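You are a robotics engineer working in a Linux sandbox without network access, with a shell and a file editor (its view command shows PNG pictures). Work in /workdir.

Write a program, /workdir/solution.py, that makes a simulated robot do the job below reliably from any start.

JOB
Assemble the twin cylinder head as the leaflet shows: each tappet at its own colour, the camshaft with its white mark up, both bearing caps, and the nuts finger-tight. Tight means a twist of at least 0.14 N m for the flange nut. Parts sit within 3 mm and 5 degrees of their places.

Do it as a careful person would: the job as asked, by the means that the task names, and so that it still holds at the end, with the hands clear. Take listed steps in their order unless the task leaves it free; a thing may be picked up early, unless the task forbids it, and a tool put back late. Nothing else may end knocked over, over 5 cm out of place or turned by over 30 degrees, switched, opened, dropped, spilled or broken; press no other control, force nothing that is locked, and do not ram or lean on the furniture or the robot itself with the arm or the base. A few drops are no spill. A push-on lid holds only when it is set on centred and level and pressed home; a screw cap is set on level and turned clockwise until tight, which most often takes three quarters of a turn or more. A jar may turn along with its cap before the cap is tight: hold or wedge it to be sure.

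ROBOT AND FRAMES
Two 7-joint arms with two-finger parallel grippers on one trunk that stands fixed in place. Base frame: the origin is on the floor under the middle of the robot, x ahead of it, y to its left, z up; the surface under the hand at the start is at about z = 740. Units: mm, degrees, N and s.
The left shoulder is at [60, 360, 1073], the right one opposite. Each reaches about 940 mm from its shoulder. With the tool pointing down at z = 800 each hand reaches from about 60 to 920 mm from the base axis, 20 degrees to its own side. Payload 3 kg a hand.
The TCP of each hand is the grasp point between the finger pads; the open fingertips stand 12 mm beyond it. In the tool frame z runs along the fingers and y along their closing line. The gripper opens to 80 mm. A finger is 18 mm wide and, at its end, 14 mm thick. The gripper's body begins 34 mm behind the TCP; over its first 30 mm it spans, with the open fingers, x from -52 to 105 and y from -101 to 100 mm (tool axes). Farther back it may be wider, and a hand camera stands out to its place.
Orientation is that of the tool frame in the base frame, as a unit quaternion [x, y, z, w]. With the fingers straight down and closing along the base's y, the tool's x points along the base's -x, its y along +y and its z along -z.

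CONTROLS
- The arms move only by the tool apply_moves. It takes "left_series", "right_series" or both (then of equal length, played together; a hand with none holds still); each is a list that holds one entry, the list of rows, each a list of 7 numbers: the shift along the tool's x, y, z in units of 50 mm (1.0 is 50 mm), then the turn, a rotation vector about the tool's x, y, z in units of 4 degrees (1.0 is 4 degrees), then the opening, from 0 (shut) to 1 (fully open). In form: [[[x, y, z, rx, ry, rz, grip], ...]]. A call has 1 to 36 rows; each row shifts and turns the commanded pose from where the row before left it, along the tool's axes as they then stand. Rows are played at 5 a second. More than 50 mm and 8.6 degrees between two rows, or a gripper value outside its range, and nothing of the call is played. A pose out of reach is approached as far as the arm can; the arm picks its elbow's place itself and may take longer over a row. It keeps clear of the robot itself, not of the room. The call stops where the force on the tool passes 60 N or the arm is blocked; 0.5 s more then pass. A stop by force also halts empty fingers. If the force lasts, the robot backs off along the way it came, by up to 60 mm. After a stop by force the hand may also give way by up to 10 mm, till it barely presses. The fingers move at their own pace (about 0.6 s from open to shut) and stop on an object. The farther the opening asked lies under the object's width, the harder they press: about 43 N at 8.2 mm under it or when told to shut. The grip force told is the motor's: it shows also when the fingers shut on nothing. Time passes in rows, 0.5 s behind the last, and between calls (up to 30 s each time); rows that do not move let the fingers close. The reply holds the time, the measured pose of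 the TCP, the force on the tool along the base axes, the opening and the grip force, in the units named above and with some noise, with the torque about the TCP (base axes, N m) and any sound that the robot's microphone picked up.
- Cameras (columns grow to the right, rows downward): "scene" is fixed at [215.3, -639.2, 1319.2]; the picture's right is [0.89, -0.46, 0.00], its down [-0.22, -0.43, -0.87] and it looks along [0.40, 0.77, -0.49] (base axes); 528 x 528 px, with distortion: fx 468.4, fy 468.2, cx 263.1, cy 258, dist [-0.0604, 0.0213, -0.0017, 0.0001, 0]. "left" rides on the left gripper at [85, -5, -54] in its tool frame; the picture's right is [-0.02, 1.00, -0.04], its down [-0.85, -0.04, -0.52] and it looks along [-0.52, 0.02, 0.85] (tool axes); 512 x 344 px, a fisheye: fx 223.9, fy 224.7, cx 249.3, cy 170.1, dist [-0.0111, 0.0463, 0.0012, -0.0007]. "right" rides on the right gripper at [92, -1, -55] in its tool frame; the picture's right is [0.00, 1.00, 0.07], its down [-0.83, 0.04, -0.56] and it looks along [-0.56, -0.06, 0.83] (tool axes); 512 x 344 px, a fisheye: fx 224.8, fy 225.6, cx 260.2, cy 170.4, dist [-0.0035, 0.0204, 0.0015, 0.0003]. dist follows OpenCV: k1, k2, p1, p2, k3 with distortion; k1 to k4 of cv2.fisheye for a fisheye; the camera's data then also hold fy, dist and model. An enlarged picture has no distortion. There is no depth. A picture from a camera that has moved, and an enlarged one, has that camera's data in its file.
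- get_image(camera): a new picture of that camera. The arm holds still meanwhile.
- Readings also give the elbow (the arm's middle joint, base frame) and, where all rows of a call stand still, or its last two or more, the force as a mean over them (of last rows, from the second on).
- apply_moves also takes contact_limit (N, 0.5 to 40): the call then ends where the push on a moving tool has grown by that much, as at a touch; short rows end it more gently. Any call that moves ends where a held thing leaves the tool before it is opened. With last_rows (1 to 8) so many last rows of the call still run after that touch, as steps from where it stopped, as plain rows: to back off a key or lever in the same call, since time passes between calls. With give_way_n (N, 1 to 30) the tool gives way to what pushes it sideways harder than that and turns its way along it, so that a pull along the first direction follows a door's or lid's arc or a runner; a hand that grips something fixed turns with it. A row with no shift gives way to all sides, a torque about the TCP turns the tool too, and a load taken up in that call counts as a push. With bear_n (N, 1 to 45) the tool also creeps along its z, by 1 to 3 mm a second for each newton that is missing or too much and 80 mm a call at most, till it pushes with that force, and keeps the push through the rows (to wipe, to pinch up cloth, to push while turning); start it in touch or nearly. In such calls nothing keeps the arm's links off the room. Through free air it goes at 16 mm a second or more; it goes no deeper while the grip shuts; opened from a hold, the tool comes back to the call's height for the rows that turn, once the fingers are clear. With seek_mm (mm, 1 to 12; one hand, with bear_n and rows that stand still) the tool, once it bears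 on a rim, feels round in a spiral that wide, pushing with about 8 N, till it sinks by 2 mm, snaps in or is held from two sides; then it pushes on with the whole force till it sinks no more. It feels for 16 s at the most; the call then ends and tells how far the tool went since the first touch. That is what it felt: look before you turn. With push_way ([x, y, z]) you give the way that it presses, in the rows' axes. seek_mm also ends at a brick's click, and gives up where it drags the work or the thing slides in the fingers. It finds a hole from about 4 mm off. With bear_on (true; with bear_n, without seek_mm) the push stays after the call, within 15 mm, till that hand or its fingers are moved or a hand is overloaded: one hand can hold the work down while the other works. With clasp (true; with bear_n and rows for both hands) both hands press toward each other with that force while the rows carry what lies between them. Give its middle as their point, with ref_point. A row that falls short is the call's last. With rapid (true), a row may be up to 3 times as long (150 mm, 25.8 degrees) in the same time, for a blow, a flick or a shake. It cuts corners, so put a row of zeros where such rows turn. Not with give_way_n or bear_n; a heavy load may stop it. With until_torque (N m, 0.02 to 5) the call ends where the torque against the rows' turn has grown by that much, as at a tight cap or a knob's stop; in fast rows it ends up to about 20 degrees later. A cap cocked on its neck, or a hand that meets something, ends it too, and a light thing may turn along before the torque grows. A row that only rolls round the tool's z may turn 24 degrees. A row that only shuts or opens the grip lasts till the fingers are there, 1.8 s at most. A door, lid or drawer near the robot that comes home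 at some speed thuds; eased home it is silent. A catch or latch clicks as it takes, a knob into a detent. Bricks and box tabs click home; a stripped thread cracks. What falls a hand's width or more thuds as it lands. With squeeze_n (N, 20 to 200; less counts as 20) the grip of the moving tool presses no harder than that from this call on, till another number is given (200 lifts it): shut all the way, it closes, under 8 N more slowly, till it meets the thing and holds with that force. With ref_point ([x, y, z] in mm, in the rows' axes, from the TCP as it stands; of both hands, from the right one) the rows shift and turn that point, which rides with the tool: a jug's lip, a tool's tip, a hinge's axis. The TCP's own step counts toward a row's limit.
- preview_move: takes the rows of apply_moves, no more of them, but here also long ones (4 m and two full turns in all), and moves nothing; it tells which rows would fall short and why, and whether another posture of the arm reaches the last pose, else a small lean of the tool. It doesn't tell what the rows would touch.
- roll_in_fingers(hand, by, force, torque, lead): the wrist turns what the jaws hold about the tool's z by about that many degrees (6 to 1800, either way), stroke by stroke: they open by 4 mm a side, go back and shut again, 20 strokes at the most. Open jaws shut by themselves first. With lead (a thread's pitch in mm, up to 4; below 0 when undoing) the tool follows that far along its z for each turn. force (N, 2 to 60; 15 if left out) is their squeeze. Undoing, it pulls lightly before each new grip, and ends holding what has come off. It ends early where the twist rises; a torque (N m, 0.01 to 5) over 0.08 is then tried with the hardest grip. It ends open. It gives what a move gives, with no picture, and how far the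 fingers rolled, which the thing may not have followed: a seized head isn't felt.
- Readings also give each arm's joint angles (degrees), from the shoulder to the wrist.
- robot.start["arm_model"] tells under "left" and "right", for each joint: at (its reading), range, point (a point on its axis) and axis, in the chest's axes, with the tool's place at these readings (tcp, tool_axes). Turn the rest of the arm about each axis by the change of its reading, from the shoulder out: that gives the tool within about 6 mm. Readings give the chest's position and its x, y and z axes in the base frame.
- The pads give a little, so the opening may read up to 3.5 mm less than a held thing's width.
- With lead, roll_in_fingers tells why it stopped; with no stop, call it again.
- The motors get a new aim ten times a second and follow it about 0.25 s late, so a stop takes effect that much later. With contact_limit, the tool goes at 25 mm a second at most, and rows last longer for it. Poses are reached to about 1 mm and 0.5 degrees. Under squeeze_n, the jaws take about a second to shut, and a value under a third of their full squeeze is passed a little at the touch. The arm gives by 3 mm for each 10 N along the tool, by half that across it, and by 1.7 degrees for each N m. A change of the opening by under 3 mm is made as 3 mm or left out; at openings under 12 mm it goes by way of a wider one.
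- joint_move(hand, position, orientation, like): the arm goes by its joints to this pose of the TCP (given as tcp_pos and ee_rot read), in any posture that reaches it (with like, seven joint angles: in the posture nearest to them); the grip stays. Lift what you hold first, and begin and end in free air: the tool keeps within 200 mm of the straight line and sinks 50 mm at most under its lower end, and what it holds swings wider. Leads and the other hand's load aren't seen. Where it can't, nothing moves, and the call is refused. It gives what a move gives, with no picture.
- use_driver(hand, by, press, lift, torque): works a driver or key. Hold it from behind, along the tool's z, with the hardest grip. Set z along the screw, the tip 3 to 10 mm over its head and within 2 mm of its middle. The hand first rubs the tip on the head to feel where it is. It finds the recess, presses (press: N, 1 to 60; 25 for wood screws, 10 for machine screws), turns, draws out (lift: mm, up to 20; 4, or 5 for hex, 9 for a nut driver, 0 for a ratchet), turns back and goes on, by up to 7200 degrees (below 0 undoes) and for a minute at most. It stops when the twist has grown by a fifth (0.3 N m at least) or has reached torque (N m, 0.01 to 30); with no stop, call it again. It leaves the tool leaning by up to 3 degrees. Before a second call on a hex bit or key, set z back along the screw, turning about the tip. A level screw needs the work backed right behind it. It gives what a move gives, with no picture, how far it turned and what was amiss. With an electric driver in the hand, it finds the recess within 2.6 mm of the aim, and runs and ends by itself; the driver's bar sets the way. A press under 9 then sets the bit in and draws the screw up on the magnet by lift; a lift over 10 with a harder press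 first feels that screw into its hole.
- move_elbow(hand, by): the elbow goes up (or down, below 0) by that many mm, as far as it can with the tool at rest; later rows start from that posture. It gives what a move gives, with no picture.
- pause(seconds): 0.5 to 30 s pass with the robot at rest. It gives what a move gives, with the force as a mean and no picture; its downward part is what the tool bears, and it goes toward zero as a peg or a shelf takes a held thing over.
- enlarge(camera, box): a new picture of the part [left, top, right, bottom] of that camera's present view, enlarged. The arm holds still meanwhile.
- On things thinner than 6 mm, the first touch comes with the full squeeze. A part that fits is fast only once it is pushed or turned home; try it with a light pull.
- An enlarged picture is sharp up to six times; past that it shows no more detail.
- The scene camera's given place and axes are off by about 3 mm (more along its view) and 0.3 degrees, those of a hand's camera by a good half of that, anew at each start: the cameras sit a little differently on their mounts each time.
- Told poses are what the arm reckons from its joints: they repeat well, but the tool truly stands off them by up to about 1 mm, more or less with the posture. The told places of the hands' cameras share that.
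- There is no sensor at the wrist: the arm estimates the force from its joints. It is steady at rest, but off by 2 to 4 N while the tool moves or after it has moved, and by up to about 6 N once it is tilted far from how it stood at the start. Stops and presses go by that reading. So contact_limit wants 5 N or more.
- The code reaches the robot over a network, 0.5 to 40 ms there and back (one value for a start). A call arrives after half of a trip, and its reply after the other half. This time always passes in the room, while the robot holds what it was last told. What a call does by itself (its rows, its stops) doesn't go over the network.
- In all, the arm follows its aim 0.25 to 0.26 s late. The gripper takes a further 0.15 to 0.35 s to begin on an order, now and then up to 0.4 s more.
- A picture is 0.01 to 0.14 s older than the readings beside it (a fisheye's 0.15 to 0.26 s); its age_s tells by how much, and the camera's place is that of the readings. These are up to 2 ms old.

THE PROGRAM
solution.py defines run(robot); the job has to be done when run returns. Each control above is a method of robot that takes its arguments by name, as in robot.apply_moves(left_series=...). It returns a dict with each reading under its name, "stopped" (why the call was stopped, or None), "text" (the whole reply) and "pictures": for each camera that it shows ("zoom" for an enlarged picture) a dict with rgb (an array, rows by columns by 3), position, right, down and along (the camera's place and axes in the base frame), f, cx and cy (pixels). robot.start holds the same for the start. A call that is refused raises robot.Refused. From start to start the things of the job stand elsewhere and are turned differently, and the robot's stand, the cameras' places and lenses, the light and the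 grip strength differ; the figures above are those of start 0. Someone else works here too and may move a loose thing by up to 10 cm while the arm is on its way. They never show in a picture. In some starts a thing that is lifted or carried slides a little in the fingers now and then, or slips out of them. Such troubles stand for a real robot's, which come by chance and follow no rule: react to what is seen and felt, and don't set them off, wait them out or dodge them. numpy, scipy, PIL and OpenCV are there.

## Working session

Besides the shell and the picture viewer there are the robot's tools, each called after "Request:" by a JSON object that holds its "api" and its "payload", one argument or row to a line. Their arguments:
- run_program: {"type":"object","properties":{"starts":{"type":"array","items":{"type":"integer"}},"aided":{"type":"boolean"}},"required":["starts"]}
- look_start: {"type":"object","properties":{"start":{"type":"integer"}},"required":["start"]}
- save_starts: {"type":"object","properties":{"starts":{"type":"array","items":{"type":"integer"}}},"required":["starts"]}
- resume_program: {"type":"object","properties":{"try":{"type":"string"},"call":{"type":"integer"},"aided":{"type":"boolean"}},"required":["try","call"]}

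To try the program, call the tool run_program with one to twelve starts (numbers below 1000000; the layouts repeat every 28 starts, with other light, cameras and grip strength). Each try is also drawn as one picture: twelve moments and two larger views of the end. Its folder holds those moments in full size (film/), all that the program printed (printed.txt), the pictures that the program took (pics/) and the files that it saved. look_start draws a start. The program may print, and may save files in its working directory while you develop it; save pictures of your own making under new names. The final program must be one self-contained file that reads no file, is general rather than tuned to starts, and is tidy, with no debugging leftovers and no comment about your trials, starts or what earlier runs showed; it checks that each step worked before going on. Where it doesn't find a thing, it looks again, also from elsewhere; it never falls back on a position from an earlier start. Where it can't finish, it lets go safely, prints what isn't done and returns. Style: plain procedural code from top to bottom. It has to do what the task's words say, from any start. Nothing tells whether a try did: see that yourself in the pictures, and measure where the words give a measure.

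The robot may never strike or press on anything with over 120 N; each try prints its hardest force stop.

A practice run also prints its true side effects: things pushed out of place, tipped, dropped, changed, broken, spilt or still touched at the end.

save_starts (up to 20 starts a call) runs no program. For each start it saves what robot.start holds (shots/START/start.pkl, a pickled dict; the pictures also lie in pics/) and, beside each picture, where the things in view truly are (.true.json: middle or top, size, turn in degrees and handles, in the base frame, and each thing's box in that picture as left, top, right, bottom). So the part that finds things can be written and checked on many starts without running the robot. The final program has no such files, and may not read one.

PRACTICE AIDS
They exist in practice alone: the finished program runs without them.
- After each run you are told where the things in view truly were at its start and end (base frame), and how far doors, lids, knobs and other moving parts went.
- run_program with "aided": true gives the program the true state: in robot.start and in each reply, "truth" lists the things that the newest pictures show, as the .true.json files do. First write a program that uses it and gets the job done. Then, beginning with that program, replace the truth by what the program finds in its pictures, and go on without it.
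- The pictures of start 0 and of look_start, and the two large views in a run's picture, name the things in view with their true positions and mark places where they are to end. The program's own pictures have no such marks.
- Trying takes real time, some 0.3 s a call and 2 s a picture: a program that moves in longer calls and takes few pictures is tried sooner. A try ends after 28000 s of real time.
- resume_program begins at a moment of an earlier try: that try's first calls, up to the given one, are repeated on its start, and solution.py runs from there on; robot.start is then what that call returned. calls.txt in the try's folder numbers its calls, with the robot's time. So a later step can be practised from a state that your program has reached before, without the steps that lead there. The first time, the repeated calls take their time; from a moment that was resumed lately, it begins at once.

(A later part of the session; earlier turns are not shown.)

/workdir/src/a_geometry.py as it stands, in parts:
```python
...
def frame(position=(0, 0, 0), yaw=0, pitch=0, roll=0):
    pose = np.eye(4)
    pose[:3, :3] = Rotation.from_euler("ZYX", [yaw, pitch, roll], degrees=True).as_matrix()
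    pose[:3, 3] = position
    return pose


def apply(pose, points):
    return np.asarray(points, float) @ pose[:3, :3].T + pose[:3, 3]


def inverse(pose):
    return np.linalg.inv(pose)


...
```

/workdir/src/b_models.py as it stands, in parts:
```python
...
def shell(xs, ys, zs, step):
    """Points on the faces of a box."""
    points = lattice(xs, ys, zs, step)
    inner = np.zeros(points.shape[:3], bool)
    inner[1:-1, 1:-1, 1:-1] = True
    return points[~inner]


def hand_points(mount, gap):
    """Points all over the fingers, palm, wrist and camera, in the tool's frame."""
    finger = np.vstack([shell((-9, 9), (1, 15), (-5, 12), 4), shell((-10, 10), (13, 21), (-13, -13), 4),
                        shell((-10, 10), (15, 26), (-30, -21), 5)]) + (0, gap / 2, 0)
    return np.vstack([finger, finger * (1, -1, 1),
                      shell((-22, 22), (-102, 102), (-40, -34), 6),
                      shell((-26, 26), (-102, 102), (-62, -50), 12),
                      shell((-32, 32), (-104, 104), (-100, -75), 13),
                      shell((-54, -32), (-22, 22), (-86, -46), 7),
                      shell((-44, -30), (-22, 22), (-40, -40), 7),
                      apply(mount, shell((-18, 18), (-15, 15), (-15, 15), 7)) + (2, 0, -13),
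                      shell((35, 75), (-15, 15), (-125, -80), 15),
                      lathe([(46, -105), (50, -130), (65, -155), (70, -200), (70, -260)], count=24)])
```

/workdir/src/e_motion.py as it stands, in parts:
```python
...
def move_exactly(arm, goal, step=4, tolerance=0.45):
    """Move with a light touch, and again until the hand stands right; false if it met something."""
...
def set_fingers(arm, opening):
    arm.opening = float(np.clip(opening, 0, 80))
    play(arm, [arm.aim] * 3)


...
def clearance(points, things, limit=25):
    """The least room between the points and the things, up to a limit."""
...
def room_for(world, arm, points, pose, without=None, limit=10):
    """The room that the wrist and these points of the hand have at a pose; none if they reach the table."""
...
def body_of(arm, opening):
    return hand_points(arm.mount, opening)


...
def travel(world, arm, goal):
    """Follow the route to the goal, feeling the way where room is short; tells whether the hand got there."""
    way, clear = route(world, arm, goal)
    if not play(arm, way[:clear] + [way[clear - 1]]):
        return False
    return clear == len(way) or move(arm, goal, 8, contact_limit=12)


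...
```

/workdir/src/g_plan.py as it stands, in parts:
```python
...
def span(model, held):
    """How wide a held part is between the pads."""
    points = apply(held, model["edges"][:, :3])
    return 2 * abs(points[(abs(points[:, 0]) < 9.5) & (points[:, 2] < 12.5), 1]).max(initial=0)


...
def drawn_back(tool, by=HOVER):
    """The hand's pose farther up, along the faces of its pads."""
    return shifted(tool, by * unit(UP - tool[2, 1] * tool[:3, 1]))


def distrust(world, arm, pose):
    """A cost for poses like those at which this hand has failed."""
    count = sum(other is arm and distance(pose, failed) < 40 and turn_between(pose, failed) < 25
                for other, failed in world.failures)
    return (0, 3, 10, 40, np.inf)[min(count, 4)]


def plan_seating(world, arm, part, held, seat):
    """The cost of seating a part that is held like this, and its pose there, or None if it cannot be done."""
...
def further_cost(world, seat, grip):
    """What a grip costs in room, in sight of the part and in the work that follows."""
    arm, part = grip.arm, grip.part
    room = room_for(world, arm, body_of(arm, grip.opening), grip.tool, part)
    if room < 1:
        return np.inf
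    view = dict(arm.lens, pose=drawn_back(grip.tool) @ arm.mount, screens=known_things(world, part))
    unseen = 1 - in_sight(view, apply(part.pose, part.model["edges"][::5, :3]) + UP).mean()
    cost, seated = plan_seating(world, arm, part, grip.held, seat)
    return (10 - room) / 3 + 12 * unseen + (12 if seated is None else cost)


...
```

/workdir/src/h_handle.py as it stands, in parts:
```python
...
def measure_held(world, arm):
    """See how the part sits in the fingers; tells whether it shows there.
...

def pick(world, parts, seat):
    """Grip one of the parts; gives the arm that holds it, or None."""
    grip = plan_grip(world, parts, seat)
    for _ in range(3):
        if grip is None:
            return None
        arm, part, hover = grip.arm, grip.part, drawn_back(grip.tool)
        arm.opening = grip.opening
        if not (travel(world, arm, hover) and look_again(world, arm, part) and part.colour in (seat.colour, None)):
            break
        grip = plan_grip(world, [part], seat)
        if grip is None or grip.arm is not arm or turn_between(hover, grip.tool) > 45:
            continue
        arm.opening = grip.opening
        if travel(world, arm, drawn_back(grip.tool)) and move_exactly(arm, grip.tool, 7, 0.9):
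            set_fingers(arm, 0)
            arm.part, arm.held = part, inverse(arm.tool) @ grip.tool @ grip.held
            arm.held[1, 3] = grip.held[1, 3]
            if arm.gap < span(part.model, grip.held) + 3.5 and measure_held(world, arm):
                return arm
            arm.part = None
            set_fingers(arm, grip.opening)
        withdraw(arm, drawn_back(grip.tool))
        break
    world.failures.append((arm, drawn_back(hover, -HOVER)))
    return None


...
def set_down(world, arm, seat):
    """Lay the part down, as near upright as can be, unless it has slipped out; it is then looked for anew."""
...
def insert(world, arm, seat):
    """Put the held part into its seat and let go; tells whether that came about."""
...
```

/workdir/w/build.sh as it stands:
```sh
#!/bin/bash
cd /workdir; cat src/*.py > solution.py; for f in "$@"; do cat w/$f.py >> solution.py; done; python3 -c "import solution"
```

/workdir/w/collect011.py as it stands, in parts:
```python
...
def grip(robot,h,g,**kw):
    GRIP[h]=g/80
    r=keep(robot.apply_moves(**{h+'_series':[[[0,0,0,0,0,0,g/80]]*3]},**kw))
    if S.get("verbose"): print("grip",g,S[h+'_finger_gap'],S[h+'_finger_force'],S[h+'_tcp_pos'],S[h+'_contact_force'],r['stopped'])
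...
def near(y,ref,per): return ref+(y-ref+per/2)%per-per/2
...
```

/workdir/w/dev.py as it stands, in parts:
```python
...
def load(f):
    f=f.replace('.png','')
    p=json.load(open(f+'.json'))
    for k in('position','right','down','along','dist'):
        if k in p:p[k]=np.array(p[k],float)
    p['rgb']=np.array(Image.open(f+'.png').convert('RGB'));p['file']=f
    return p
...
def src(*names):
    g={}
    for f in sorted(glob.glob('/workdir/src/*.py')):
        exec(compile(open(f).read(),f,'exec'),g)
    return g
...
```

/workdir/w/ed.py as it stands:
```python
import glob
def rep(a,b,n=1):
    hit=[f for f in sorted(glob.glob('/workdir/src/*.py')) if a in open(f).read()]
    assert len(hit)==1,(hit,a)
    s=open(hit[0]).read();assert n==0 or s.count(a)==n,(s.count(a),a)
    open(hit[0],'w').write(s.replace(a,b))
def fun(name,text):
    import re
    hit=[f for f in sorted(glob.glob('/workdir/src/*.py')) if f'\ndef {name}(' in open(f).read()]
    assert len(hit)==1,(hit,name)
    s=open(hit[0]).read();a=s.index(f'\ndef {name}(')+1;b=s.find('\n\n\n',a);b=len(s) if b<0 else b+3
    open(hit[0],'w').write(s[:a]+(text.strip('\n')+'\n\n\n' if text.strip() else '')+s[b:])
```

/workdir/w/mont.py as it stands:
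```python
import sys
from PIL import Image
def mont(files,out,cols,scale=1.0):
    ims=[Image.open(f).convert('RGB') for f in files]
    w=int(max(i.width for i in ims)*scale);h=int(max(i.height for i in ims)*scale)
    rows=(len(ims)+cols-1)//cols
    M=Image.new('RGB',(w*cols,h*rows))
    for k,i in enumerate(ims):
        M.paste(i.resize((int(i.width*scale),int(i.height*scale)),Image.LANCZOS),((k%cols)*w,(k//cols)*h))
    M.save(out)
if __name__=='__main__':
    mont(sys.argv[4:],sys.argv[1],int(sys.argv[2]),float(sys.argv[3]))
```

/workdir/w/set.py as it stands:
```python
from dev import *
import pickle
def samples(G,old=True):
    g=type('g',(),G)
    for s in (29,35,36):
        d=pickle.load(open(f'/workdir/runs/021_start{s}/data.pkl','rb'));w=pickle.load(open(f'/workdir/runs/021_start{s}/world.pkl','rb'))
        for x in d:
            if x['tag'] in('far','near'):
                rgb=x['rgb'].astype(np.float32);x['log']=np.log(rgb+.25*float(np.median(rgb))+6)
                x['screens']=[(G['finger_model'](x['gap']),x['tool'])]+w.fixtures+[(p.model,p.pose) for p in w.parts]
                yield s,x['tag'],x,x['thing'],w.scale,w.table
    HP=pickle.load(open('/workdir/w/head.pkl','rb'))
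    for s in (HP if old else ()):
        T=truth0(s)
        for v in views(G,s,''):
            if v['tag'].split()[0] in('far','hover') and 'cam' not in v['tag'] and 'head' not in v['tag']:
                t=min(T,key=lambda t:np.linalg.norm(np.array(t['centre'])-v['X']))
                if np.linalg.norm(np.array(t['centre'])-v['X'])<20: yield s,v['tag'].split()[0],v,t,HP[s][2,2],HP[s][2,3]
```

Request:
{"api": "run_program", "payload": {
  "starts": [72,74,76,77,78,79,80,81],
  "aided": true
}}

```text
start 72: the program ran to its end; ended at 358 s after 162 calls; force stops 0; side effects: none; picture: runs/047_start72/film.png
truly, at the start (base frame, mm): red tappet middle [775.0, 194.0, 750.0], turned -134.0 degrees; yellow tappet middle [658.0, 39.0, 750.0], turned -130.0 degrees; green tappet middle [663.0, 213.0, 750.0], turned 37.0 degrees; blue tappet middle [764.0, 125.0, 750.0], turned -142.0 degrees; camshaft middle [583.0, -27.0, 769.0], turned -104.0 degrees; bearing cap middle [727.0, -266.0, 746.0], turned -37.0 degrees; bearing cap middle [803.0, -363.0, 746.0], turned 148.0 degrees; flange nut middle [502.0, -111.0, 744.0], turned -3.0 degrees; flange nut middle [630.0, -378.0, 744.0], turned 85.0 degrees; flange nut middle [693.0, -235.0, 744.0], turned -150.0 degrees; flange nut middle [523.0, -210.0, 744.0], turned -110.0 degrees
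truly, at the end (base frame, mm): red tappet middle [769.0, -29.0, 824.0], turned 120.0 degrees; yellow tappet middle [759.0, -66.0, 824.0], turned -94.0 degrees; green tappet middle [749.0, -102.0, 824.0], turned 69.0 degrees; blue tappet middle [765.0, 125.0, 750.0], turned -142.0 degrees; camshaft middle [583.0, -27.0, 769.0], turned -104.0 degrees; bearing cap middle [727.0, -266.0, 746.0], turned -37.0 degrees; bearing cap middle [803.0, -363.0, 746.0], turned 148.0 degrees; flange nut middle [502.0, -111.0, 744.0], turned -3.0 degrees; flange nut middle [630.0, -378.0, 744.0], turned 85.0 degrees; flange nut middle [693.0, -235.0, 744.0], turned -150.0 degrees; flange nut middle [523.0, -210.0, 744.0], turned -110.0 degrees
A tappet has slipped out of the fingers.
A tappet has slipped out of the fingers.
Stopped: matmul: Input operand 0 does not have enough dimensions (has 0, gufunc core with signature (n?,k),(k,m?)->(n?,m?) requires 1)
Not fitted: blue tappet, camshaft, cap, cap, nut, nut, nut, nut
TRUE tap4 274.7/0 cam1 196.9/0 cap2 234.0/0 nut4 261.6/0
real 432 cpu 98 travel@108 measure_held@108 line_up@108 travel@122 measure_held@122 line_up@122

start 74: the program ran to its end; ended at 703 s after 403 calls; force stops 0; side effects: ch yellow on the floor; picture: runs/047_start74/film.png
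truly, at the start (base frame, mm): red tappet middle [486.0, 216.0, 759.0], turned -104.0 degrees; yellow tappet middle [389.0, 383.0, 759.0], turned 165.0 degrees; green tappet middle [443.0, 134.0, 759.0], turned 146.0 degrees; blue tappet middle [379.0, 128.0, 759.0], turned 97.0 degrees; camshaft middle [399.0, -46.0, 777.0], turned -94.0 degrees; bearing cap middle [488.0, -238.0, 755.0], turned 115.0 degrees; bearing cap middle [418.0, -465.0, 755.0], turned -141.0 degrees; flange nut middle [409.0, -365.0, 753.0], turned 0.0 degrees; flange nut middle [483.0, -322.0, 753.0], turned 65.0 degrees; flange nut middle [389.0, -305.0, 753.0], turned -165.0 degrees; flange nut middle [516.0, -382.0, 753.0], turned 157.0 degrees; leaflet middle [763.0, -156.0, 883.0], turned -100.0 degrees
truly, at the end (base frame, mm): red tappet middle [581.0, -15.0, 832.0], turned -16.0 degrees; yellow tappet middle [622.0, 824.0, 21.0], turned -46.0 degrees; green tappet middle [443.0, 134.0, 759.0], turned 146.0 degrees; blue tappet middle [379.0, 128.0, 759.0], turned 97.0 degrees; camshaft middle [399.0, -46.0, 777.0], turned -94.0 degrees; bearing cap middle [488.0, -238.0, 755.0], turned 115.0 degrees; bearing cap middle [418.0, -465.0, 755.0], turned -141.0 degrees; flange nut middle [409.0, -365.0, 753.0], turned 0.0 degrees; flange nut middle [483.0, -322.0, 753.0], turned 65.0 degrees; flange nut middle [389.0, -305.0, 753.0], turned -165.0 degrees; flange nut middle [516.0, -382.0, 753.0], turned 157.0 degrees
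Stopped: a tappet is nowhere to be seen or cannot be gripped where it lies
Not fitted: yellow tappet, green tappet, blue tappet, camshaft, cap, cap, nut, nut, nut, nut
TRUE tap4 1195.1/90 cam1 194.5/0 cap2 358.5/0 nut4 278.0/0
real 944 cpu 277

start 76: the program ran to its end; ended at 2467 s after 929 calls; force stops 0; side effects: none; picture: runs/047_start76/film.png
truly, at the start (base frame, mm): red tappet middle [484.0, 466.0, 749.0], turned 44.0 degrees; yellow tappet middle [599.0, 622.0, 749.0], turned 161.0 degrees; green tappet middle [592.0, 486.0, 749.0], turned 67.0 degrees; blue tappet middle [476.0, 396.0, 749.0], turned -35.0 degrees; camshaft middle [544.0, 202.0, 770.0], turned -85.0 degrees; bearing cap middle [682.0, -61.0, 744.0], turned -59.0 degrees; bearing cap middle [881.0, -159.0, 744.0], turned 11.0 degrees; flange nut middle [582.0, -74.0, 742.0], turned 97.0 degrees; flange nut middle [519.0, -153.0, 742.0], turned 134.0 degrees; flange nut middle [568.0, 38.0, 742.0], turned -103.0 degrees; flange nut middle [552.0, -49.0, 742.0], turned -176.0 degrees
truly, at the end (base frame, mm): red tappet middle [719.0, 267.0, 832.0], turned -40.0 degrees; yellow tappet middle [723.0, 225.0, 832.0], turned 175.0 degrees; green tappet middle [726.0, 182.0, 832.0], turned 73.0 degrees; blue tappet middle [730.0, 139.0, 832.0], turned -30.0 degrees; camshaft middle [723.0, 218.0, 861.0], turned -85.0 degrees; bearing cap middle [716.0, 305.0, 871.0], turned -85.0 degrees; bearing cap middle [734.0, 102.0, 871.0], turned -85.0 degrees; flange nut middle [686.0, 302.0, 897.0], turned 95.0 degrees; flange nut middle [685.0, 192.0, 826.0], turned 168.0 degrees; flange nut middle [764.0, 105.0, 897.0], turned 110.0 degrees; flange nut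 middle [745.0, 307.0, 897.0], turned -175.0 degrees
Stopped: a nut is nowhere to be seen or cannot be gripped where it lies
Not fitted: nut
TRUE tap4 2.1/0 cam1 2.5/0 cap2 2.1/0 nut4 112.5/99
real 2638 cpu 893 measure_held@182 pick@184 pick@346 pick@355 pick@367 pick@378 pick@387 pick@398 pick@408 pick@417 pick@429 pick@441 pick@452 pick@463 pick@483 pick@493 pick@504 pick@514 pick@514 pick@545 pick@574

start 77: the program ran to its end; ended at 2353 s after 870 calls; force stops 0; side effects: none; picture: runs/047_start77/film.png
truly, at the start (base frame, mm): red tappet middle [565.0, 402.0, 749.0], turned 52.0 degrees; yellow tappet middle [452.0, 227.0, 749.0], turned -46.0 degrees; green tappet middle [573.0, 346.0, 749.0], turned -97.0 degrees; blue tappet middle [583.0, 229.0, 749.0], turned -154.0 degrees; camshaft middle [495.0, 67.0, 769.0], turned -90.0 degrees; bearing cap middle [629.0, -187.0, 745.0], turned 98.0 degrees; bearing cap middle [698.0, -332.0, 745.0], turned 102.0 degrees; flange nut middle [552.0, -123.0, 743.0], turned 178.0 degrees; flange nut middle [462.0, -175.0, 743.0], turned 159.0 degrees; flange nut middle [486.0, -125.0, 743.0], turned 58.0 degrees; flange nut middle [519.0, -293.0, 743.0], turned -41.0 degrees
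truly, at the end (base frame, mm): red tappet middle [675.0, 115.0, 828.0], turned 136.0 degrees; yellow tappet middle [674.0, 74.0, 828.0], turned 5.0 degrees; green tappet middle [675.0, 33.0, 828.0], turned 159.0 degrees; blue tappet middle [675.0, -7.0, 828.0], turned 146.0 degrees; camshaft middle [675.0, 68.0, 856.0], turned -90.0 degrees; bearing cap middle [675.0, 151.0, 866.0], turned -90.0 degrees; flange nut middle [552.0, -123.0, 743.0], turned 178.0 degrees; flange nut middle [462.0, -175.0, 743.0], turned 159.0 degrees; flange nut middle [486.0, -125.0, 743.0], turned 58.0 degrees; flange nut middle [519.0, -293.0, 743.0], turned -41.0 degrees
A tappet was laid down for a new grip.
A tappet was laid down for a new grip.
A tappet was laid down for a new grip.
Stopped: a cap is nowhere to be seen or cannot be gripped where it lies
Not fitted: cap, nut, nut, nut, nut
TRUE tap4 1.9/0 cam1 0.7/0 cap2 94.3/180 nut4 313.6/0
real 2622 cpu 945 line_up@98 line_up@174 line_up@243 measure_held@387 pick@389 measure_held@397 pick@399 pick@403 pick@426 pick@449

start 78: the program ran to its end; ended at 702 s after 381 calls; force stops 0; side effects: none; picture: runs/047_start78/film.png
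truly, at the start (base frame, mm): red tappet middle [694.0, 114.0, 760.0], turned 90.0 degrees; yellow tappet middle [578.0, 258.0, 760.0], turned 142.0 degrees; green tappet middle [488.0, 219.0, 760.0], turned 169.0 degrees; blue tappet middle [569.0, 143.0, 760.0], turned 83.0 degrees; camshaft middle [493.0, -54.0, 768.0], turned -131.0 degrees; bearing cap middle [617.0, -440.0, 756.0], turned -161.0 degrees; bearing cap middle [566.0, -519.0, 756.0], turned 29.0 degrees; flange nut middle [458.0, -342.0, 754.0], turned -19.0 degrees; flange nut middle [399.0, -425.0, 754.0], turned 86.0 degrees; flange nut middle [564.0, -341.0, 754.0], turned -27.0 degrees; flange nut middle [515.0, -501.0, 754.0], turned -88.0 degrees
truly, at the end (base frame, mm): red tappet middle [653.0, -78.0, 837.0], turned -8.0 degrees; yellow tappet middle [647.0, -117.0, 837.0], turned 143.0 degrees; green tappet middle [641.0, -157.0, 837.0], turned -155.0 degrees; blue tappet middle [636.0, -196.0, 837.0], turned -65.0 degrees; camshaft middle [647.0, -123.0, 864.0], turned -98.0 degrees; bearing cap middle [631.0, -231.0, 873.0], turned -98.0 degrees; bearing cap middle [658.0, -44.0, 873.0], turned 81.0 degrees; flange nut middle [631.0, -40.0, 897.0], turned -8.0 degrees; flange nut middle [603.0, -226.0, 897.0], turned 97.0 degrees; flange nut middle [658.0, -234.0, 897.0], turned -23.0 degrees; flange nut middle [686.0, -48.0, 897.0], turned -68.0 degrees
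A tappet was laid down for a new grip.
The cylinder head is assembled.
TRUE tap4 0.9/0 cam1 1.1/0 cap2 1.1/0 nut4 8.3/0
real 794 cpu 145 line_up@161

start 79: the program ran to its end; ended at 649 s after 394 calls; force stops 0; side effects: none; picture: runs/047_start79/film.png
truly, at the start (base frame, mm): red tappet middle [404.0, 496.0, 746.0], turned 105.0 degrees; yellow tappet middle [473.0, 468.0, 746.0], turned 176.0 degrees; green tappet middle [435.0, 610.0, 746.0], turned -66.0 degrees; blue tappet middle [577.0, 485.0, 746.0], turned -21.0 degrees; camshaft middle [422.0, 196.0, 765.0], turned -80.0 degrees; bearing cap middle [646.0, -26.0, 742.0], turned 46.0 degrees; bearing cap middle [760.0, -73.0, 742.0], turned -85.0 degrees; flange nut middle [468.0, 46.0, 740.0], turned -136.0 degrees; flange nut middle [447.0, -122.0, 740.0], turned -24.0 degrees; flange nut middle [480.0, 156.0, 740.0], turned -71.0 degrees; flange nut middle [525.0, 2.0, 740.0], turned -96.0 degrees
truly, at the end (base frame, mm): red tappet middle [592.0, 272.0, 822.0], turned -19.0 degrees; yellow tappet middle [598.0, 234.0, 822.0], turned 169.0 degrees; green tappet middle [606.0, 196.0, 822.0], turned -71.0 degrees; blue tappet middle [612.0, 158.0, 822.0], turned -25.0 degrees; camshaft middle [599.0, 228.0, 848.0], turned -80.0 degrees; bearing cap middle [585.0, 305.0, 857.0], turned 100.0 degrees; bearing cap middle [619.0, 124.0, 857.0], turned -80.0 degrees; flange nut middle [559.0, 300.0, 878.0], turned -140.0 degrees; flange nut middle [645.0, 129.0, 878.0], turned -20.0 degrees; flange nut middle [612.0, 310.0, 878.0], turned -65.0 degrees; flange nut middle [592.0, 120.0, 878.0], turned -80.0 degrees
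A nut does not show where it was seen before.
The cylinder head is assembled.
TRUE tap4 1.4/0 cam1 0.9/0 cap2 1.4/0 nut4 4.9/0
real 709 cpu 124 measure_held@340 pick@342 look_again@346 pick@346

start 80: the program ran to its end; ended at 2028 s after 812 calls; force stops 0; side effects: none; picture: runs/047_start80/film.png
truly, at the start (base frame, mm): red tappet middle [581.0, 313.0, 746.0], turned -111.0 degrees; yellow tappet middle [675.0, 259.0, 746.0], turned 116.0 degrees; green tappet middle [614.0, 250.0, 746.0], turned 167.0 degrees; blue tappet middle [818.0, 262.0, 746.0], turned -107.0 degrees; camshaft middle [585.0, 59.0, 765.0], turned -100.0 degrees; bearing cap middle [814.0, -218.0, 742.0], turned -49.0 degrees; bearing cap middle [757.0, -317.0, 742.0], turned 0.0 degrees; flange nut middle [558.0, -124.0, 740.0], turned 51.0 degrees; flange nut middle [550.0, -307.0, 740.0], turned 77.0 degrees; flange nut middle [632.0, -50.0, 740.0], turned 12.0 degrees; flange nut middle [609.0, -260.0, 740.0], turned 83.0 degrees
truly, at the end (base frame, mm): red tappet middle [769.0, 72.0, 820.0], turned 150.0 degrees; yellow tappet middle [763.0, 35.0, 820.0], turned -170.0 degrees; green tappet middle [757.0, -3.0, 820.0], turned 134.0 degrees; blue tappet middle [750.0, -40.0, 820.0], turned -62.0 degrees; camshaft middle [762.0, 29.0, 846.0], turned -100.0 degrees; bearing cap middle [845.0, -128.0, 743.0], turned 134.0 degrees; bearing cap middle [775.0, 104.0, 855.0], turned 80.0 degrees; flange nut middle [558.0, -124.0, 740.0], turned 51.0 degrees; flange nut middle [550.0, -307.0, 740.0], turned 77.0 degrees; flange nut middle [632.0, -50.0, 740.0], turned 12.0 degrees; flange nut middle [609.0, -260.0, 740.0], turned 83.0 degrees
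A tappet was laid down for a new grip.
A tappet was laid down for a new grip.
A tappet does not show where it was seen before.
Stopped: a cap is nowhere to be seen or cannot be gripped where it lies
Not fitted: cap, nut, nut, nut, nut
TRUE tap4 1.8/0 cam1 0.9/0 cap2 160.0/90 nut4 319.0/0
real 2281 cpu 774 pick@158 pick@165 pick@175 pick@182 pick@191 pick@199 pick@206 pick@214 pick@225 pick@233 pick@247 pick@255 pick@268 line_up@276 line_up@296 look_again@327 pick@327 pick@411 pick@415 pick@419

start 81: the program ran to its end; ended at 1323 s after 561 calls; force stops 0; side effects: none; picture: runs/047_start81/film.png
truly, at the start (base frame, mm): red tappet middle [730.0, 224.0, 742.0], turned 54.0 degrees; yellow tappet middle [689.0, 308.0, 742.0], turned -20.0 degrees; green tappet middle [480.0, 357.0, 742.0], turned -38.0 degrees; blue tappet middle [536.0, 278.0, 742.0], turned -77.0 degrees; camshaft middle [429.0, 83.0, 761.0], turned -91.0 degrees; bearing cap middle [620.0, -181.0, 739.0], turned 17.0 degrees; bearing cap middle [593.0, -263.0, 739.0], turned 129.0 degrees; flange nut middle [422.0, -105.0, 737.0], turned -37.0 degrees; flange nut middle [499.0, -181.0, 737.0], turned -32.0 degrees; flange nut middle [380.0, -65.0, 737.0], turned -89.0 degrees; flange nut middle [441.0, -214.0, 737.0], turned -27.0 degrees
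truly, at the end (base frame, mm): yellow tappet middle [689.0, 308.0, 742.0], turned -20.0 degrees; green tappet middle [480.0, 357.0, 742.0], turned -38.0 degrees; blue tappet middle [536.0, 278.0, 742.0], turned -77.0 degrees; camshaft middle [429.0, 83.0, 761.0], turned -91.0 degrees; bearing cap middle [620.0, -181.0, 739.0], turned 17.0 degrees; bearing cap middle [593.0, -263.0, 739.0], turned 129.0 degrees; flange nut middle [422.0, -105.0, 737.0], turned -37.0 degrees; flange nut middle [499.0, -181.0, 737.0], turned -32.0 degrees; flange nut middle [380.0, -65.0, 737.0], turned -89.0 degrees; flange nut middle [441.0, -214.0, 737.0], turned -27.0 degrees
Stopped: a tappet is nowhere to be seen or cannot be gripped where it lies
Not fitted: red tappet, yellow tappet, green tappet, blue tappet, camshaft, cap, cap, nut, nut, nut, nut
TRUE tap4 343.7/0 cam1 195.9/0 cap2 263.9/0 nut4 268.0/0
real 1812 cpu 699 pick@71 pick@77 pick@82
```

```bash
cd /workdir && grep -A40 Traceback runs/047_start72/debug.txt | grep -v '\^\^\|~~~\|in g$\|try: r = f' | tail -22 | head -12| cut -c1-160; echo 76; awk '$1>=336 && $1<=368' runs/047_start76/debug.txt | grep -v "pick  \|preview\|refit\|look_again" | sed 's/({.*}) seat//' | cut -c1-200 | head -24; echo 80;  awk '$1>=150 && $1<=176' runs/047_start80/debug.txt | grep -v "pick  \|preview\|refit\|look_again" | sed 's/({.*}) seat//' | cut -c1-200 | head -20
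```

```text
  File "solution.py", line 1957, in assemble
    install(world, seat)
  File "solution.py", line 2120, in install
    if rng.random() < dict(tappet=.45, camshaft=0, cap=.3, nut=.2)[seat.kind]: _drop_on_head(world, seat, rng)
  File "solution.py", line 2111, in _drop_on_head
    goal = plan_seating(world, arm, part, arm.held, seat)[1] @ inverse(arm.held)
ValueError: matmul: Input operand 0 does not have enough dimensions (has 0, gufunc core with signature (n?,k),(k,m?)->(n?,m?) requires 1)

 156   346    * apply_moves {'contact_limit': 8} [764.0, 124.4, 763.2] F [0.2, 1.2, -0.7] gap 26.9 ["stopped in row 4 (left hand): the force on the tool changed
 159   357  travel  left P([ 329.9  519.9 1123. ] y-0.0 t180.0) -> True 
 159   357  head P([754.2 -83.3 738.7] y-104.5 t0.0) 0.9466770423979926 ['P([ 909.9 -129.5  739.5] y-87.4 t0.3)', 'P([578.5 -38.4 738.4] y75.6 t0.0)']
 159   357  {camshaft P([579.2 -38.5 768.2] y-104.4 t0.5) False None} [   0.5 -190.8   31.2]
76
 336   611    <insert -> True 
 337   611    seat_error  left {nut P([764.1 104.5 896.8] y-100.0 t0.1) False None} seat -> (8.87,0.26) 
 337   611  <install -> None [4.4s]
 338   611    plan_grip   -> left P([676.5 202.4 834.5] y-174.9 t146.0) w27.8 c57.0 [7.4s]
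 339   621    travel  left P([676.5 202.4 894.5] y-174.9 t146.0) -> True 
 340   621      identify   [681.55 202.87 815.45] 10 -> (nut,P([681.4 202.7 823.9] y-129.0 t98.5)) [1.4s]
 341   621    plan_grip   -> left P([676.4 202.2 834.5] y-174.9 t146.0) w28.0 c57.0 [10.9s]
 342   636    travel  left P([676.4 202.2 894.5] y-174.9 t146.0) -> True 
 344   641      shut 20.5 61.2
 346   645  <pick -> None [20.2s]
 347   645    plan_grip   -> left P([676.4 202.2 834.5] y-174.9 t146.0) w28.0 c60.0 [10.4s]
 348   657    travel  left P([676.4 202.2 894.5] y-174.9 t146.0) -> True 
 349   657      identify   [681.42 202.69 815.63] 10 -> (nut,P([681.4 202.5 824.1] y-127.8 t98.2)) [1.5s]
 350   657    plan_grip   -> left P([676.6 201.9 834.8] y-174.9 t146.0) w28.0 c59.9 [7.3s]
 351   668    travel  left P([676.6 201.9 894.8] y-174.9 t146.0) -> True 
 353   673      shut 20.2 61.3
 355   677  <pick -> None [19.7s]
 357   696      travel  left P([ 330.3  520.  1123.1] y-0.0 t180.0) -> True 
 358   696    plan_grip   -> right P([676.6 201.9 834.8] y-174.9 t146.0) w28.0 c63.2 [10.3s]
 360   706    travel  right P([676.6 201.9 894.8] y-174.9 t146.0) -> True 
 361   706      identify   [681.63 202.33 815.51] 10 -> (nut,P([680.7 202.  823.7] y-128.4 t98.3)) [1.7s]
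 362   706    plan_grip   -> right P([679.7 201.9 833.6] y-174.9 t146.0) w27.9 c61.4 [12.7s]
 363   723    travel  right P([679.7 201.9 893.6] y-174.9 t146.0) -> True 
 365   728      shut 20.5 61.0
80
 150   264      <search_head -> None [5.3s]
 150   264    <survey -> None [8.8s]
 151   264      plan_grip   -> left P([779.4 -23.8 833.8] y164.0 t145.9) w38.4 c61.2 [3.7s]
 153   277          * apply_moves {'contact_limit': 12} [779.7, -22.0, 893.8] F [0.1, 1.2, 0.9] gap 38.8 []
 153   277      travel  left P([780.2 -21.3 893.7] y164.0 t145.9) -> True 
 154   277        identify   [784.08 -25.82 805.79] 10 -> (tappet,P([783.9 -24.3 818.6] y0.0 t179.5)) 
 155   277      plan_grip   -> left P([779.1 -23.  833.9] y165.0 t146.0) w38.4 c60.6 [4.3s]
 156   283      travel  left P([779.2 -22.6 893.9] y165.0 t146.0) -> True 
 157   287        * apply_moves {'contact_limit': 9} [779.8, -22.6, 844.9] F [0.9, 0.3, 0.0] gap 38.8 ["stopped in row 12 (left hand): the force on the tool changed by as much as was asked; the comman
 158   289    <pick -> None [9.0s]
 159   289      plan_grip   -> left P([779.1 -23.  833.9] y165.0 t146.0) w38.4 c63.6 [4.7s]
 160   296      travel  left P([779.2 -22.6 893.9] y165.0 t146.0) -> True 
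 161   296        identify   [783.88 -24.32 806.26] 10 -> (tappet,P([784.  -24.3 818.8] y-0.0 t179.9)) 
 162   296      plan_grip   -> left P([779.2 -23.  833.9] y165.0 t146.0) w38.4 c63.6 [4.8s]
 163   303      travel  left P([779.2 -22.9 893.9] y165.0 t146.0) -> True 
 164   306        * apply_moves {'contact_limit': 9} [780.9, -23.0, 844.2] F [1.9, 1.1, 0.8] gap 38.8 ["stopped in row 13 (left hand): the force on the tool changed by as much as was asked; the comman
 165   309    <pick -> None [10.7s]
 167   322        travel  left P([ 329.9  519.9 1122.9] y-0.0 t180.0) -> True 
 168   322      plan_grip   -> right P([779.2 -23.  833.9] y165.0 t146.0) w38.4 c64.0 [4.4s]
 170   332          * apply_moves {'contact_limit': 12} [777.7, -21.9, 893.7] F [1.4, 1.0, 3.5] gap 38.8 []
```

```bash
cd /workdir && f(){ awk -v a=$2 -v b=$3 '$1>=a && $1<=b' runs/047_start$1/debug.txt | grep -v "pick  \|preview\|refit\|look_again\|go_and_see\|travel\|-> None \[\|30 -> None" | sed 's/({.*}) seat//' | cut -c1-150 | head -$4; echo; }; f 77 380 403 12; f 80 405 419 8; f 81 60 82 8; grep "pick  " runs/047_start8[01]/debug.txt | tail -n 8 | cut -c1-150 | tail -5;  grep "forget" runs/047_start77/debug.txt | tail -1 | cut -c1-150; rm -f w/m.png; python3 w/mont.py w/m.png 4 0.6 runs/047_start80/o0154.jpg runs/047_start77/o038[37].jpg $(ls runs/047_start80/o0*.jpg | awk '$0<="runs/047_start80/o0411.jpg"' | tail -1) $(ls runs/047_start81/o0*.jpg | awk '$0<="runs/047_start81/o0071.jpg"' | tail -2)  runs/047_start77/o0397.jpg runs/047_start76/o0340.jpg
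```

```text
 382   860      identify   [711.76  75.68 814.  ] 10 -> (cap,P([712.1  76.2 824.6] y12.5 t179.4)) 
 383   860    plan_grip   -> left P([713.7  76.  838.4] y172.6 t168.0) w78.0 c76.3 [17.4s]
 386   885      shut 71.1 49.7
 387   885    measure_held  left -> False 
 390   890    plan_grip   -> left P([713.7  76.  838.4] y172.6 t168.0) w78.0 c79.2 [16.8s]
 392   908      identify   [712.23  76.16 815.4 ] 10 -> (cap,P([712.2  75.6 824.5] y12.9 t179.4)) 
 393   908    plan_grip   -> left P([713.6  75.4 838. ] y172.9 t168.0) w78.0 c79.5 [18.2s]
 396   935      shut 71.1 50.2
 397   935    measure_held  left -> False 
 400   940    plan_grip   -> left P([713.6  75.4 838. ] y-7.1 t168.0) w78.0 c84.0 [18.1s]
 403   967      identify   [712.12  75.54 815.07] 10 -> (cap,P([711.6  75.7 823.9] y12.7 t179.7)) 
 403   967      forget  {cap P([711.7  75.7 823.8] y12.7 t179.4) False None} doubtful=True -> None 

 405   928    * heard : thud
 406   931    * pause {'seconds': 2} [767.6, -120.1, 914.0] F [0.9, 1.4, 2.3] gap 24.8 []
 406   931  forget  {cap P([ 814.1 -218.6  742.7] y131.2 t0.2) False None} -> None 
 406   931  FORCED DROP cap
 407   932  install  seat[744.6 -74.  855.2]
 407   932    survey 
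 411   939      identify   [ 860.04 -110.88  735.31] 30 -> (cap,P([ 843.9 -127.8  743.5] y135.6 t90.7)) [1.5s]
 411   939        forget  {cap P([ 843.9 -127.8  743.5] y135.6 t90.7) False None} doubtful=True -> None 

  62    90      shut 26.9 56.4
  63    90    measure_held  left -> True 
  63    90  <pick -> left [1.6s]
  65    96    * heard : thud
  66    98    * pause {'seconds': 2} [330.1, -519.9, 1122.6] F [1.9, 0.1, -0.4] gap 80.1 []
  66    98  forget  {tappet P([727.4 222.9 743.2] y-0.7 t1.0) False red} -> None 
  66    98  FORCED DROP tappet
  67   100  install  seat[608.2 122.1 817.7]

runs/047_start80/debug.txt: 419   949    pick  ({cap P([ 844.3 -127.4  744.8] y135.5 t90.0) False None}) seat
runs/047_start81/debug.txt:  53    63  pick  ({tappet P([725.7 224.1 744.7] y1.0 t0.0) False red}) seat[608.2 122.1 817.7]
runs/047_start81/debug.txt:  71   107    pick  ({tappet P([731.5  79.5 744.3] y-0.4 t0.1) False red}) seat
runs/047_start81/debug.txt:  77   124    pick  ({tappet P([734.4  80.7 744.2] y-0.0 t0.1) False red}) seat
runs/047_start81/debug.txt:  82   134    pick  ({tappet P([734.7  80.9 744.3] y0.0 t0.1) False red}) seat
 449  1117      forget  {cap P([712.1  75.  823.6] y12.7 t179.7) False None} doubtful=True -> None 
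```

View /workdir/w/m.png

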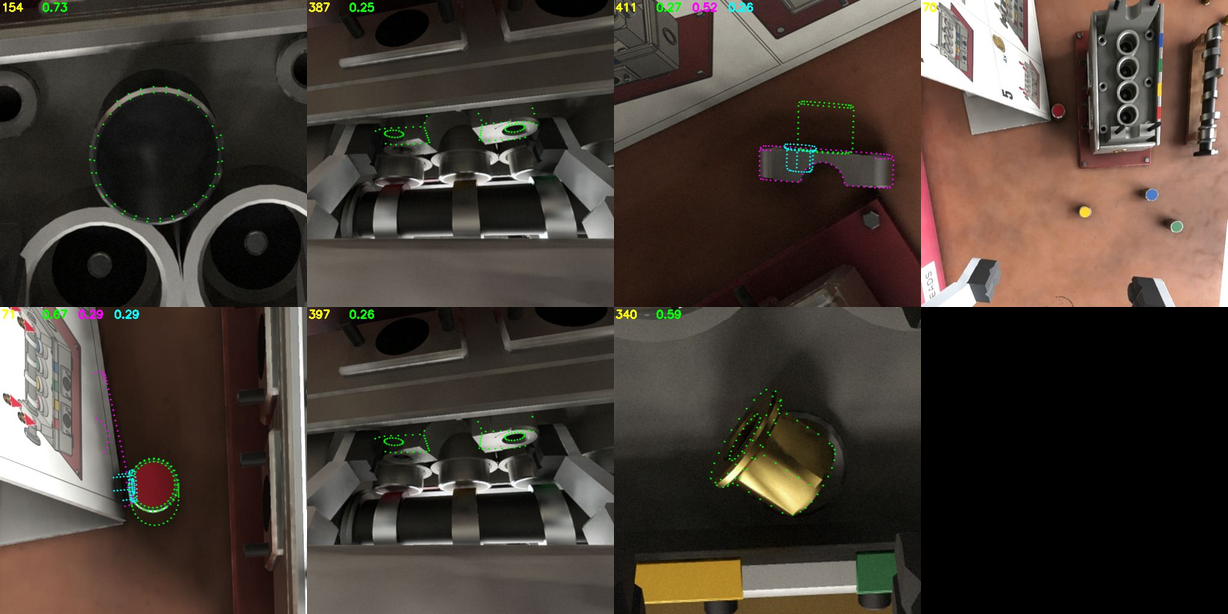

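```bash
cd /workdir && cat > w/t49.py <<'EOF'
from set import *
G=src(); globals().update(G)
w=pickle.load(open('runs/047_start80/world.pkl','rb'))
for l in open('runs/047_start80/joints.txt'):
    q=eval(l)
    if q[0] in (157,164,174,181,190,198,205,213,224,232):
        T=frame(q[5]);T[:3,:3]=Rotation.from_quat(q[6]).as_matrix();a=[x for x in w.arms if x.hand==q[2]][0]
        B=np.vstack([body_of(a,38.8),shell((-22,22),(-102,102),(-34,-34),2)]);P=apply(T,B);near=np.nonzero(P[:,2]<w.table+165)[0]
        c=np.array([clearance(P[i:i+1],w.fixtures[:2],12) for i in near]);i=near[c.argmin()]
        print(q[0],q[2],(apply(inverse(w.head),T[:3,3])/w.scale).round(),round(c.min(),1),B[i].round(),(apply(inverse(w.head),P[i])/w.scale).round(),round(room_for(w,a,body_of(a,38.8),T,limit=30),1))
EOF
python3 w/t49.py; awk '$1>=165 && $1<=276' runs/047_start80/debug.txt | grep "stopped\|shut\|plan_grip" | sed 's/({.*}) seat//' | cut -c1-110 | awk '/plan_grip/{p=$0;next}{print p; print}' | tail -12
```

```text
157 left [ 36.  28. 115.] 1.3 [-26.  66. -50.] [ 99. -31. 145.] -3.5
164 left [ 36.  29. 114.] 1.2 [-26.  66. -50.] [100. -30. 143.] -3.0
174 right [ 34.  28. 112.] 0.3 [-26.  66. -50.] [ 99. -30. 141.] -4.0
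181 right [ 35.  28. 115.] 1.4 [-26.  66. -50.] [ 99. -31. 143.] -3.2
190 left [ 36.  28. 122.] 1.9 [ 22. -60. -40.] [ 95. -22. 140.] -4.1
198 right [ 36.  29. 122.] 2.2 [ 26. -66. -50.] [ 99. -32. 147.] -3.4
205 right [ 36.  29. 120.] 1.7 [ 26. -66. -50.] [ 99. -32. 146.] -3.2
213 left [ 36.  29. 119.] 2.3 [ 26. -66. -50.] [101. -31. 144.] -2.8
232 right [ 35.  28. 116.] 0.8 [-26.  66. -50.] [ 99. -31. 143.] -3.2
 203   433      plan_grip   -> right P([779.9 -22.9 833.8] y-15.4 t142.0) w38.4 c61.6 [3.3s]
 205   442        * apply_moves {'contact_limit': 9} [781.0, -23.3, 849.9] F [2.3, 0.6, 3.0] gap 38.8 ["stoppe
 211   463      plan_grip   -> left P([779.  -22.9 834.1] y-14.4 t142.0) w38.4 c61.3 [3.2s]
 213   471        * apply_moves {'contact_limit': 9} [780.9, -23.4, 848.6] F [1.9, 1.4, 0.5] gap 38.8 ["stoppe
 230   524      plan_grip   -> right P([779.1 -22.4 834.2] y165.0 t146.0) w38.4 c70.9 [3.3s]
 232   532        * apply_moves {'contact_limit': 9} [780.6, -22.1, 845.2] F [3.7, 0.7, 2.4] gap 38.8 ["stoppe
 244   569      plan_grip   -> left P([779.  -23.1 834.4] y-14.6 t142.0) w38.4 c68.0 [2.7s]
 246   578        * apply_moves {'contact_limit': 9} [780.3, -22.9, 849.9] F [0.8, 1.4, 1.2] gap 38.8 ["stoppe
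 252   592      plan_grip   -> left P([779.4 -23.2 834.5] y165.0 t146.0) w38.4 c69.8 [2.5s]
 254   600        * apply_moves {'contact_limit': 9} [780.7, -23.9, 844.9] F [0.7, 0.2, 0.9] gap 38.8 ["stoppe
 272   656      plan_grip   -> left P([781.4 -19.7 838.8] y-60.3 t150.0) w32.8 c66.7 [2.0s]
 275   666        shut 27.2 35.5
```

```bash
cd /workdir && python3 - <<'EOF'
import sys; sys.path.insert(0,'w')
from ed import *
rep('(-62, -50), 12)','(-62, -48), 7)')
rep('''    room = room_for(world, arm, body_of(arm, grip.opening), grip.tool, part)
    if room < 1:
''','''    body = body_of(arm, grip.opening)
    room = room_for(world, arm, body, grip.tool, part)
    if room < 1 or any(room_for(world, arm, body, drawn_back(grip.tool, by), part, 1) < 0.5 for by in (12, 25)):
''')
rep('''            set_fingers(arm, 0)
            arm.part, arm.held = part, inverse(arm.tool) @ grip.tool @ grip.held
            arm.held[1, 3] = grip.held[1, 3]
            if arm.gap < span(part.model, grip.held) + 3.5 and measure_held(world, arm):
                return arm
            arm.part = None
            set_fingers(arm, grip.opening)
''','''            if shut_on(world, grip):
                return arm
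''')
rep('''def pick(world, parts, seat):''','''def shut_on(world, grip):
    """Shut the fingers; tells whether they hold the part, turned into line or as it lay.

    Where the camera has failed to make the part out before, a gap of the right width has to do.
    """
    arm, part = grip.arm, grip.part
    set_fingers(arm, 0)
    for pose in (grip.tool @ grip.held, part.pose):
        arm.part, arm.held = part, inverse(arm.tool) @ pose
        arm.held[1, 3] = (inverse(grip.tool) @ pose)[1, 3]
        excess = arm.gap - span(part.model, arm.held)
        if excess < 3.5 and (measure_held(world, arm) or excess > -6.5 and distrust(world, arm, grip.tool)):
            return True
    arm.part = None
    set_fingers(arm, grip.opening)
    return False


def pick(world, parts, seat):''')
EOF
python3 - <<'EOF'
s=open('/workdir/w/x4.py').read()
s=s.replace("    goal = plan_seating(world, arm, part, arm.held, seat)[1] @ inverse(arm.held)\n","    P = plan_seating(world, arm, part, arm.held, seat)[1]\n    if P is None: return set_down(world, arm, seat)\n    goal = P @ inverse(arm.held)\n")
open('/workdir/w/x4.py','w').write(s)
EOF
sed -n '/^def pick/,/^def places/p' src/h_handle.py; awk 'length>120' src/*.py; cp -r src w/src_048
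```

```text
def pick(world, parts, seat):
    """Grip one of the parts; gives the arm that holds it, or None."""
    grip = plan_grip(world, parts, seat)
    for _ in range(3):
        if grip is None:
            return None
        arm, part, hover = grip.arm, grip.part, drawn_back(grip.tool)
        arm.opening = grip.opening
        if not (travel(world, arm, hover) and look_again(world, arm, part) and part.colour in (seat.colour, None)):
            break
        grip = plan_grip(world, [part], seat)
        if grip is None or grip.arm is not arm or turn_between(hover, grip.tool) > 45:
            continue
        arm.opening = grip.opening
        if travel(world, arm, drawn_back(grip.tool)) and move_exactly(arm, grip.tool, 7, 0.9):
            if shut_on(world, grip):
                return arm
        withdraw(arm, drawn_back(grip.tool))
        break
    world.failures.append((arm, drawn_back(hover, -HOVER)))
    return None


def places_to_set_down(world, arm, seat):
```

```bash
cd /workdir && python3 - <<'EOF'
import sys; sys.path.insert(0,'w')
from ed import *
rep('excess > -6.5','excess > -5')
rep('''        if travel(world, arm, drawn_back(grip.tool)) and move_exactly(arm, grip.tool, 7, 0.9):
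            if shut_on(world, grip):
                return arm
''','''        if travel(world, arm, drawn_back(grip.tool)) and move_exactly(arm, grip.tool, 7, 0.9) and shut_on(world, grip):
            return arm
''')
EOF
awk 'length>120' src/*.py; w/build.sh debug quick
```

```text
(no output)
```

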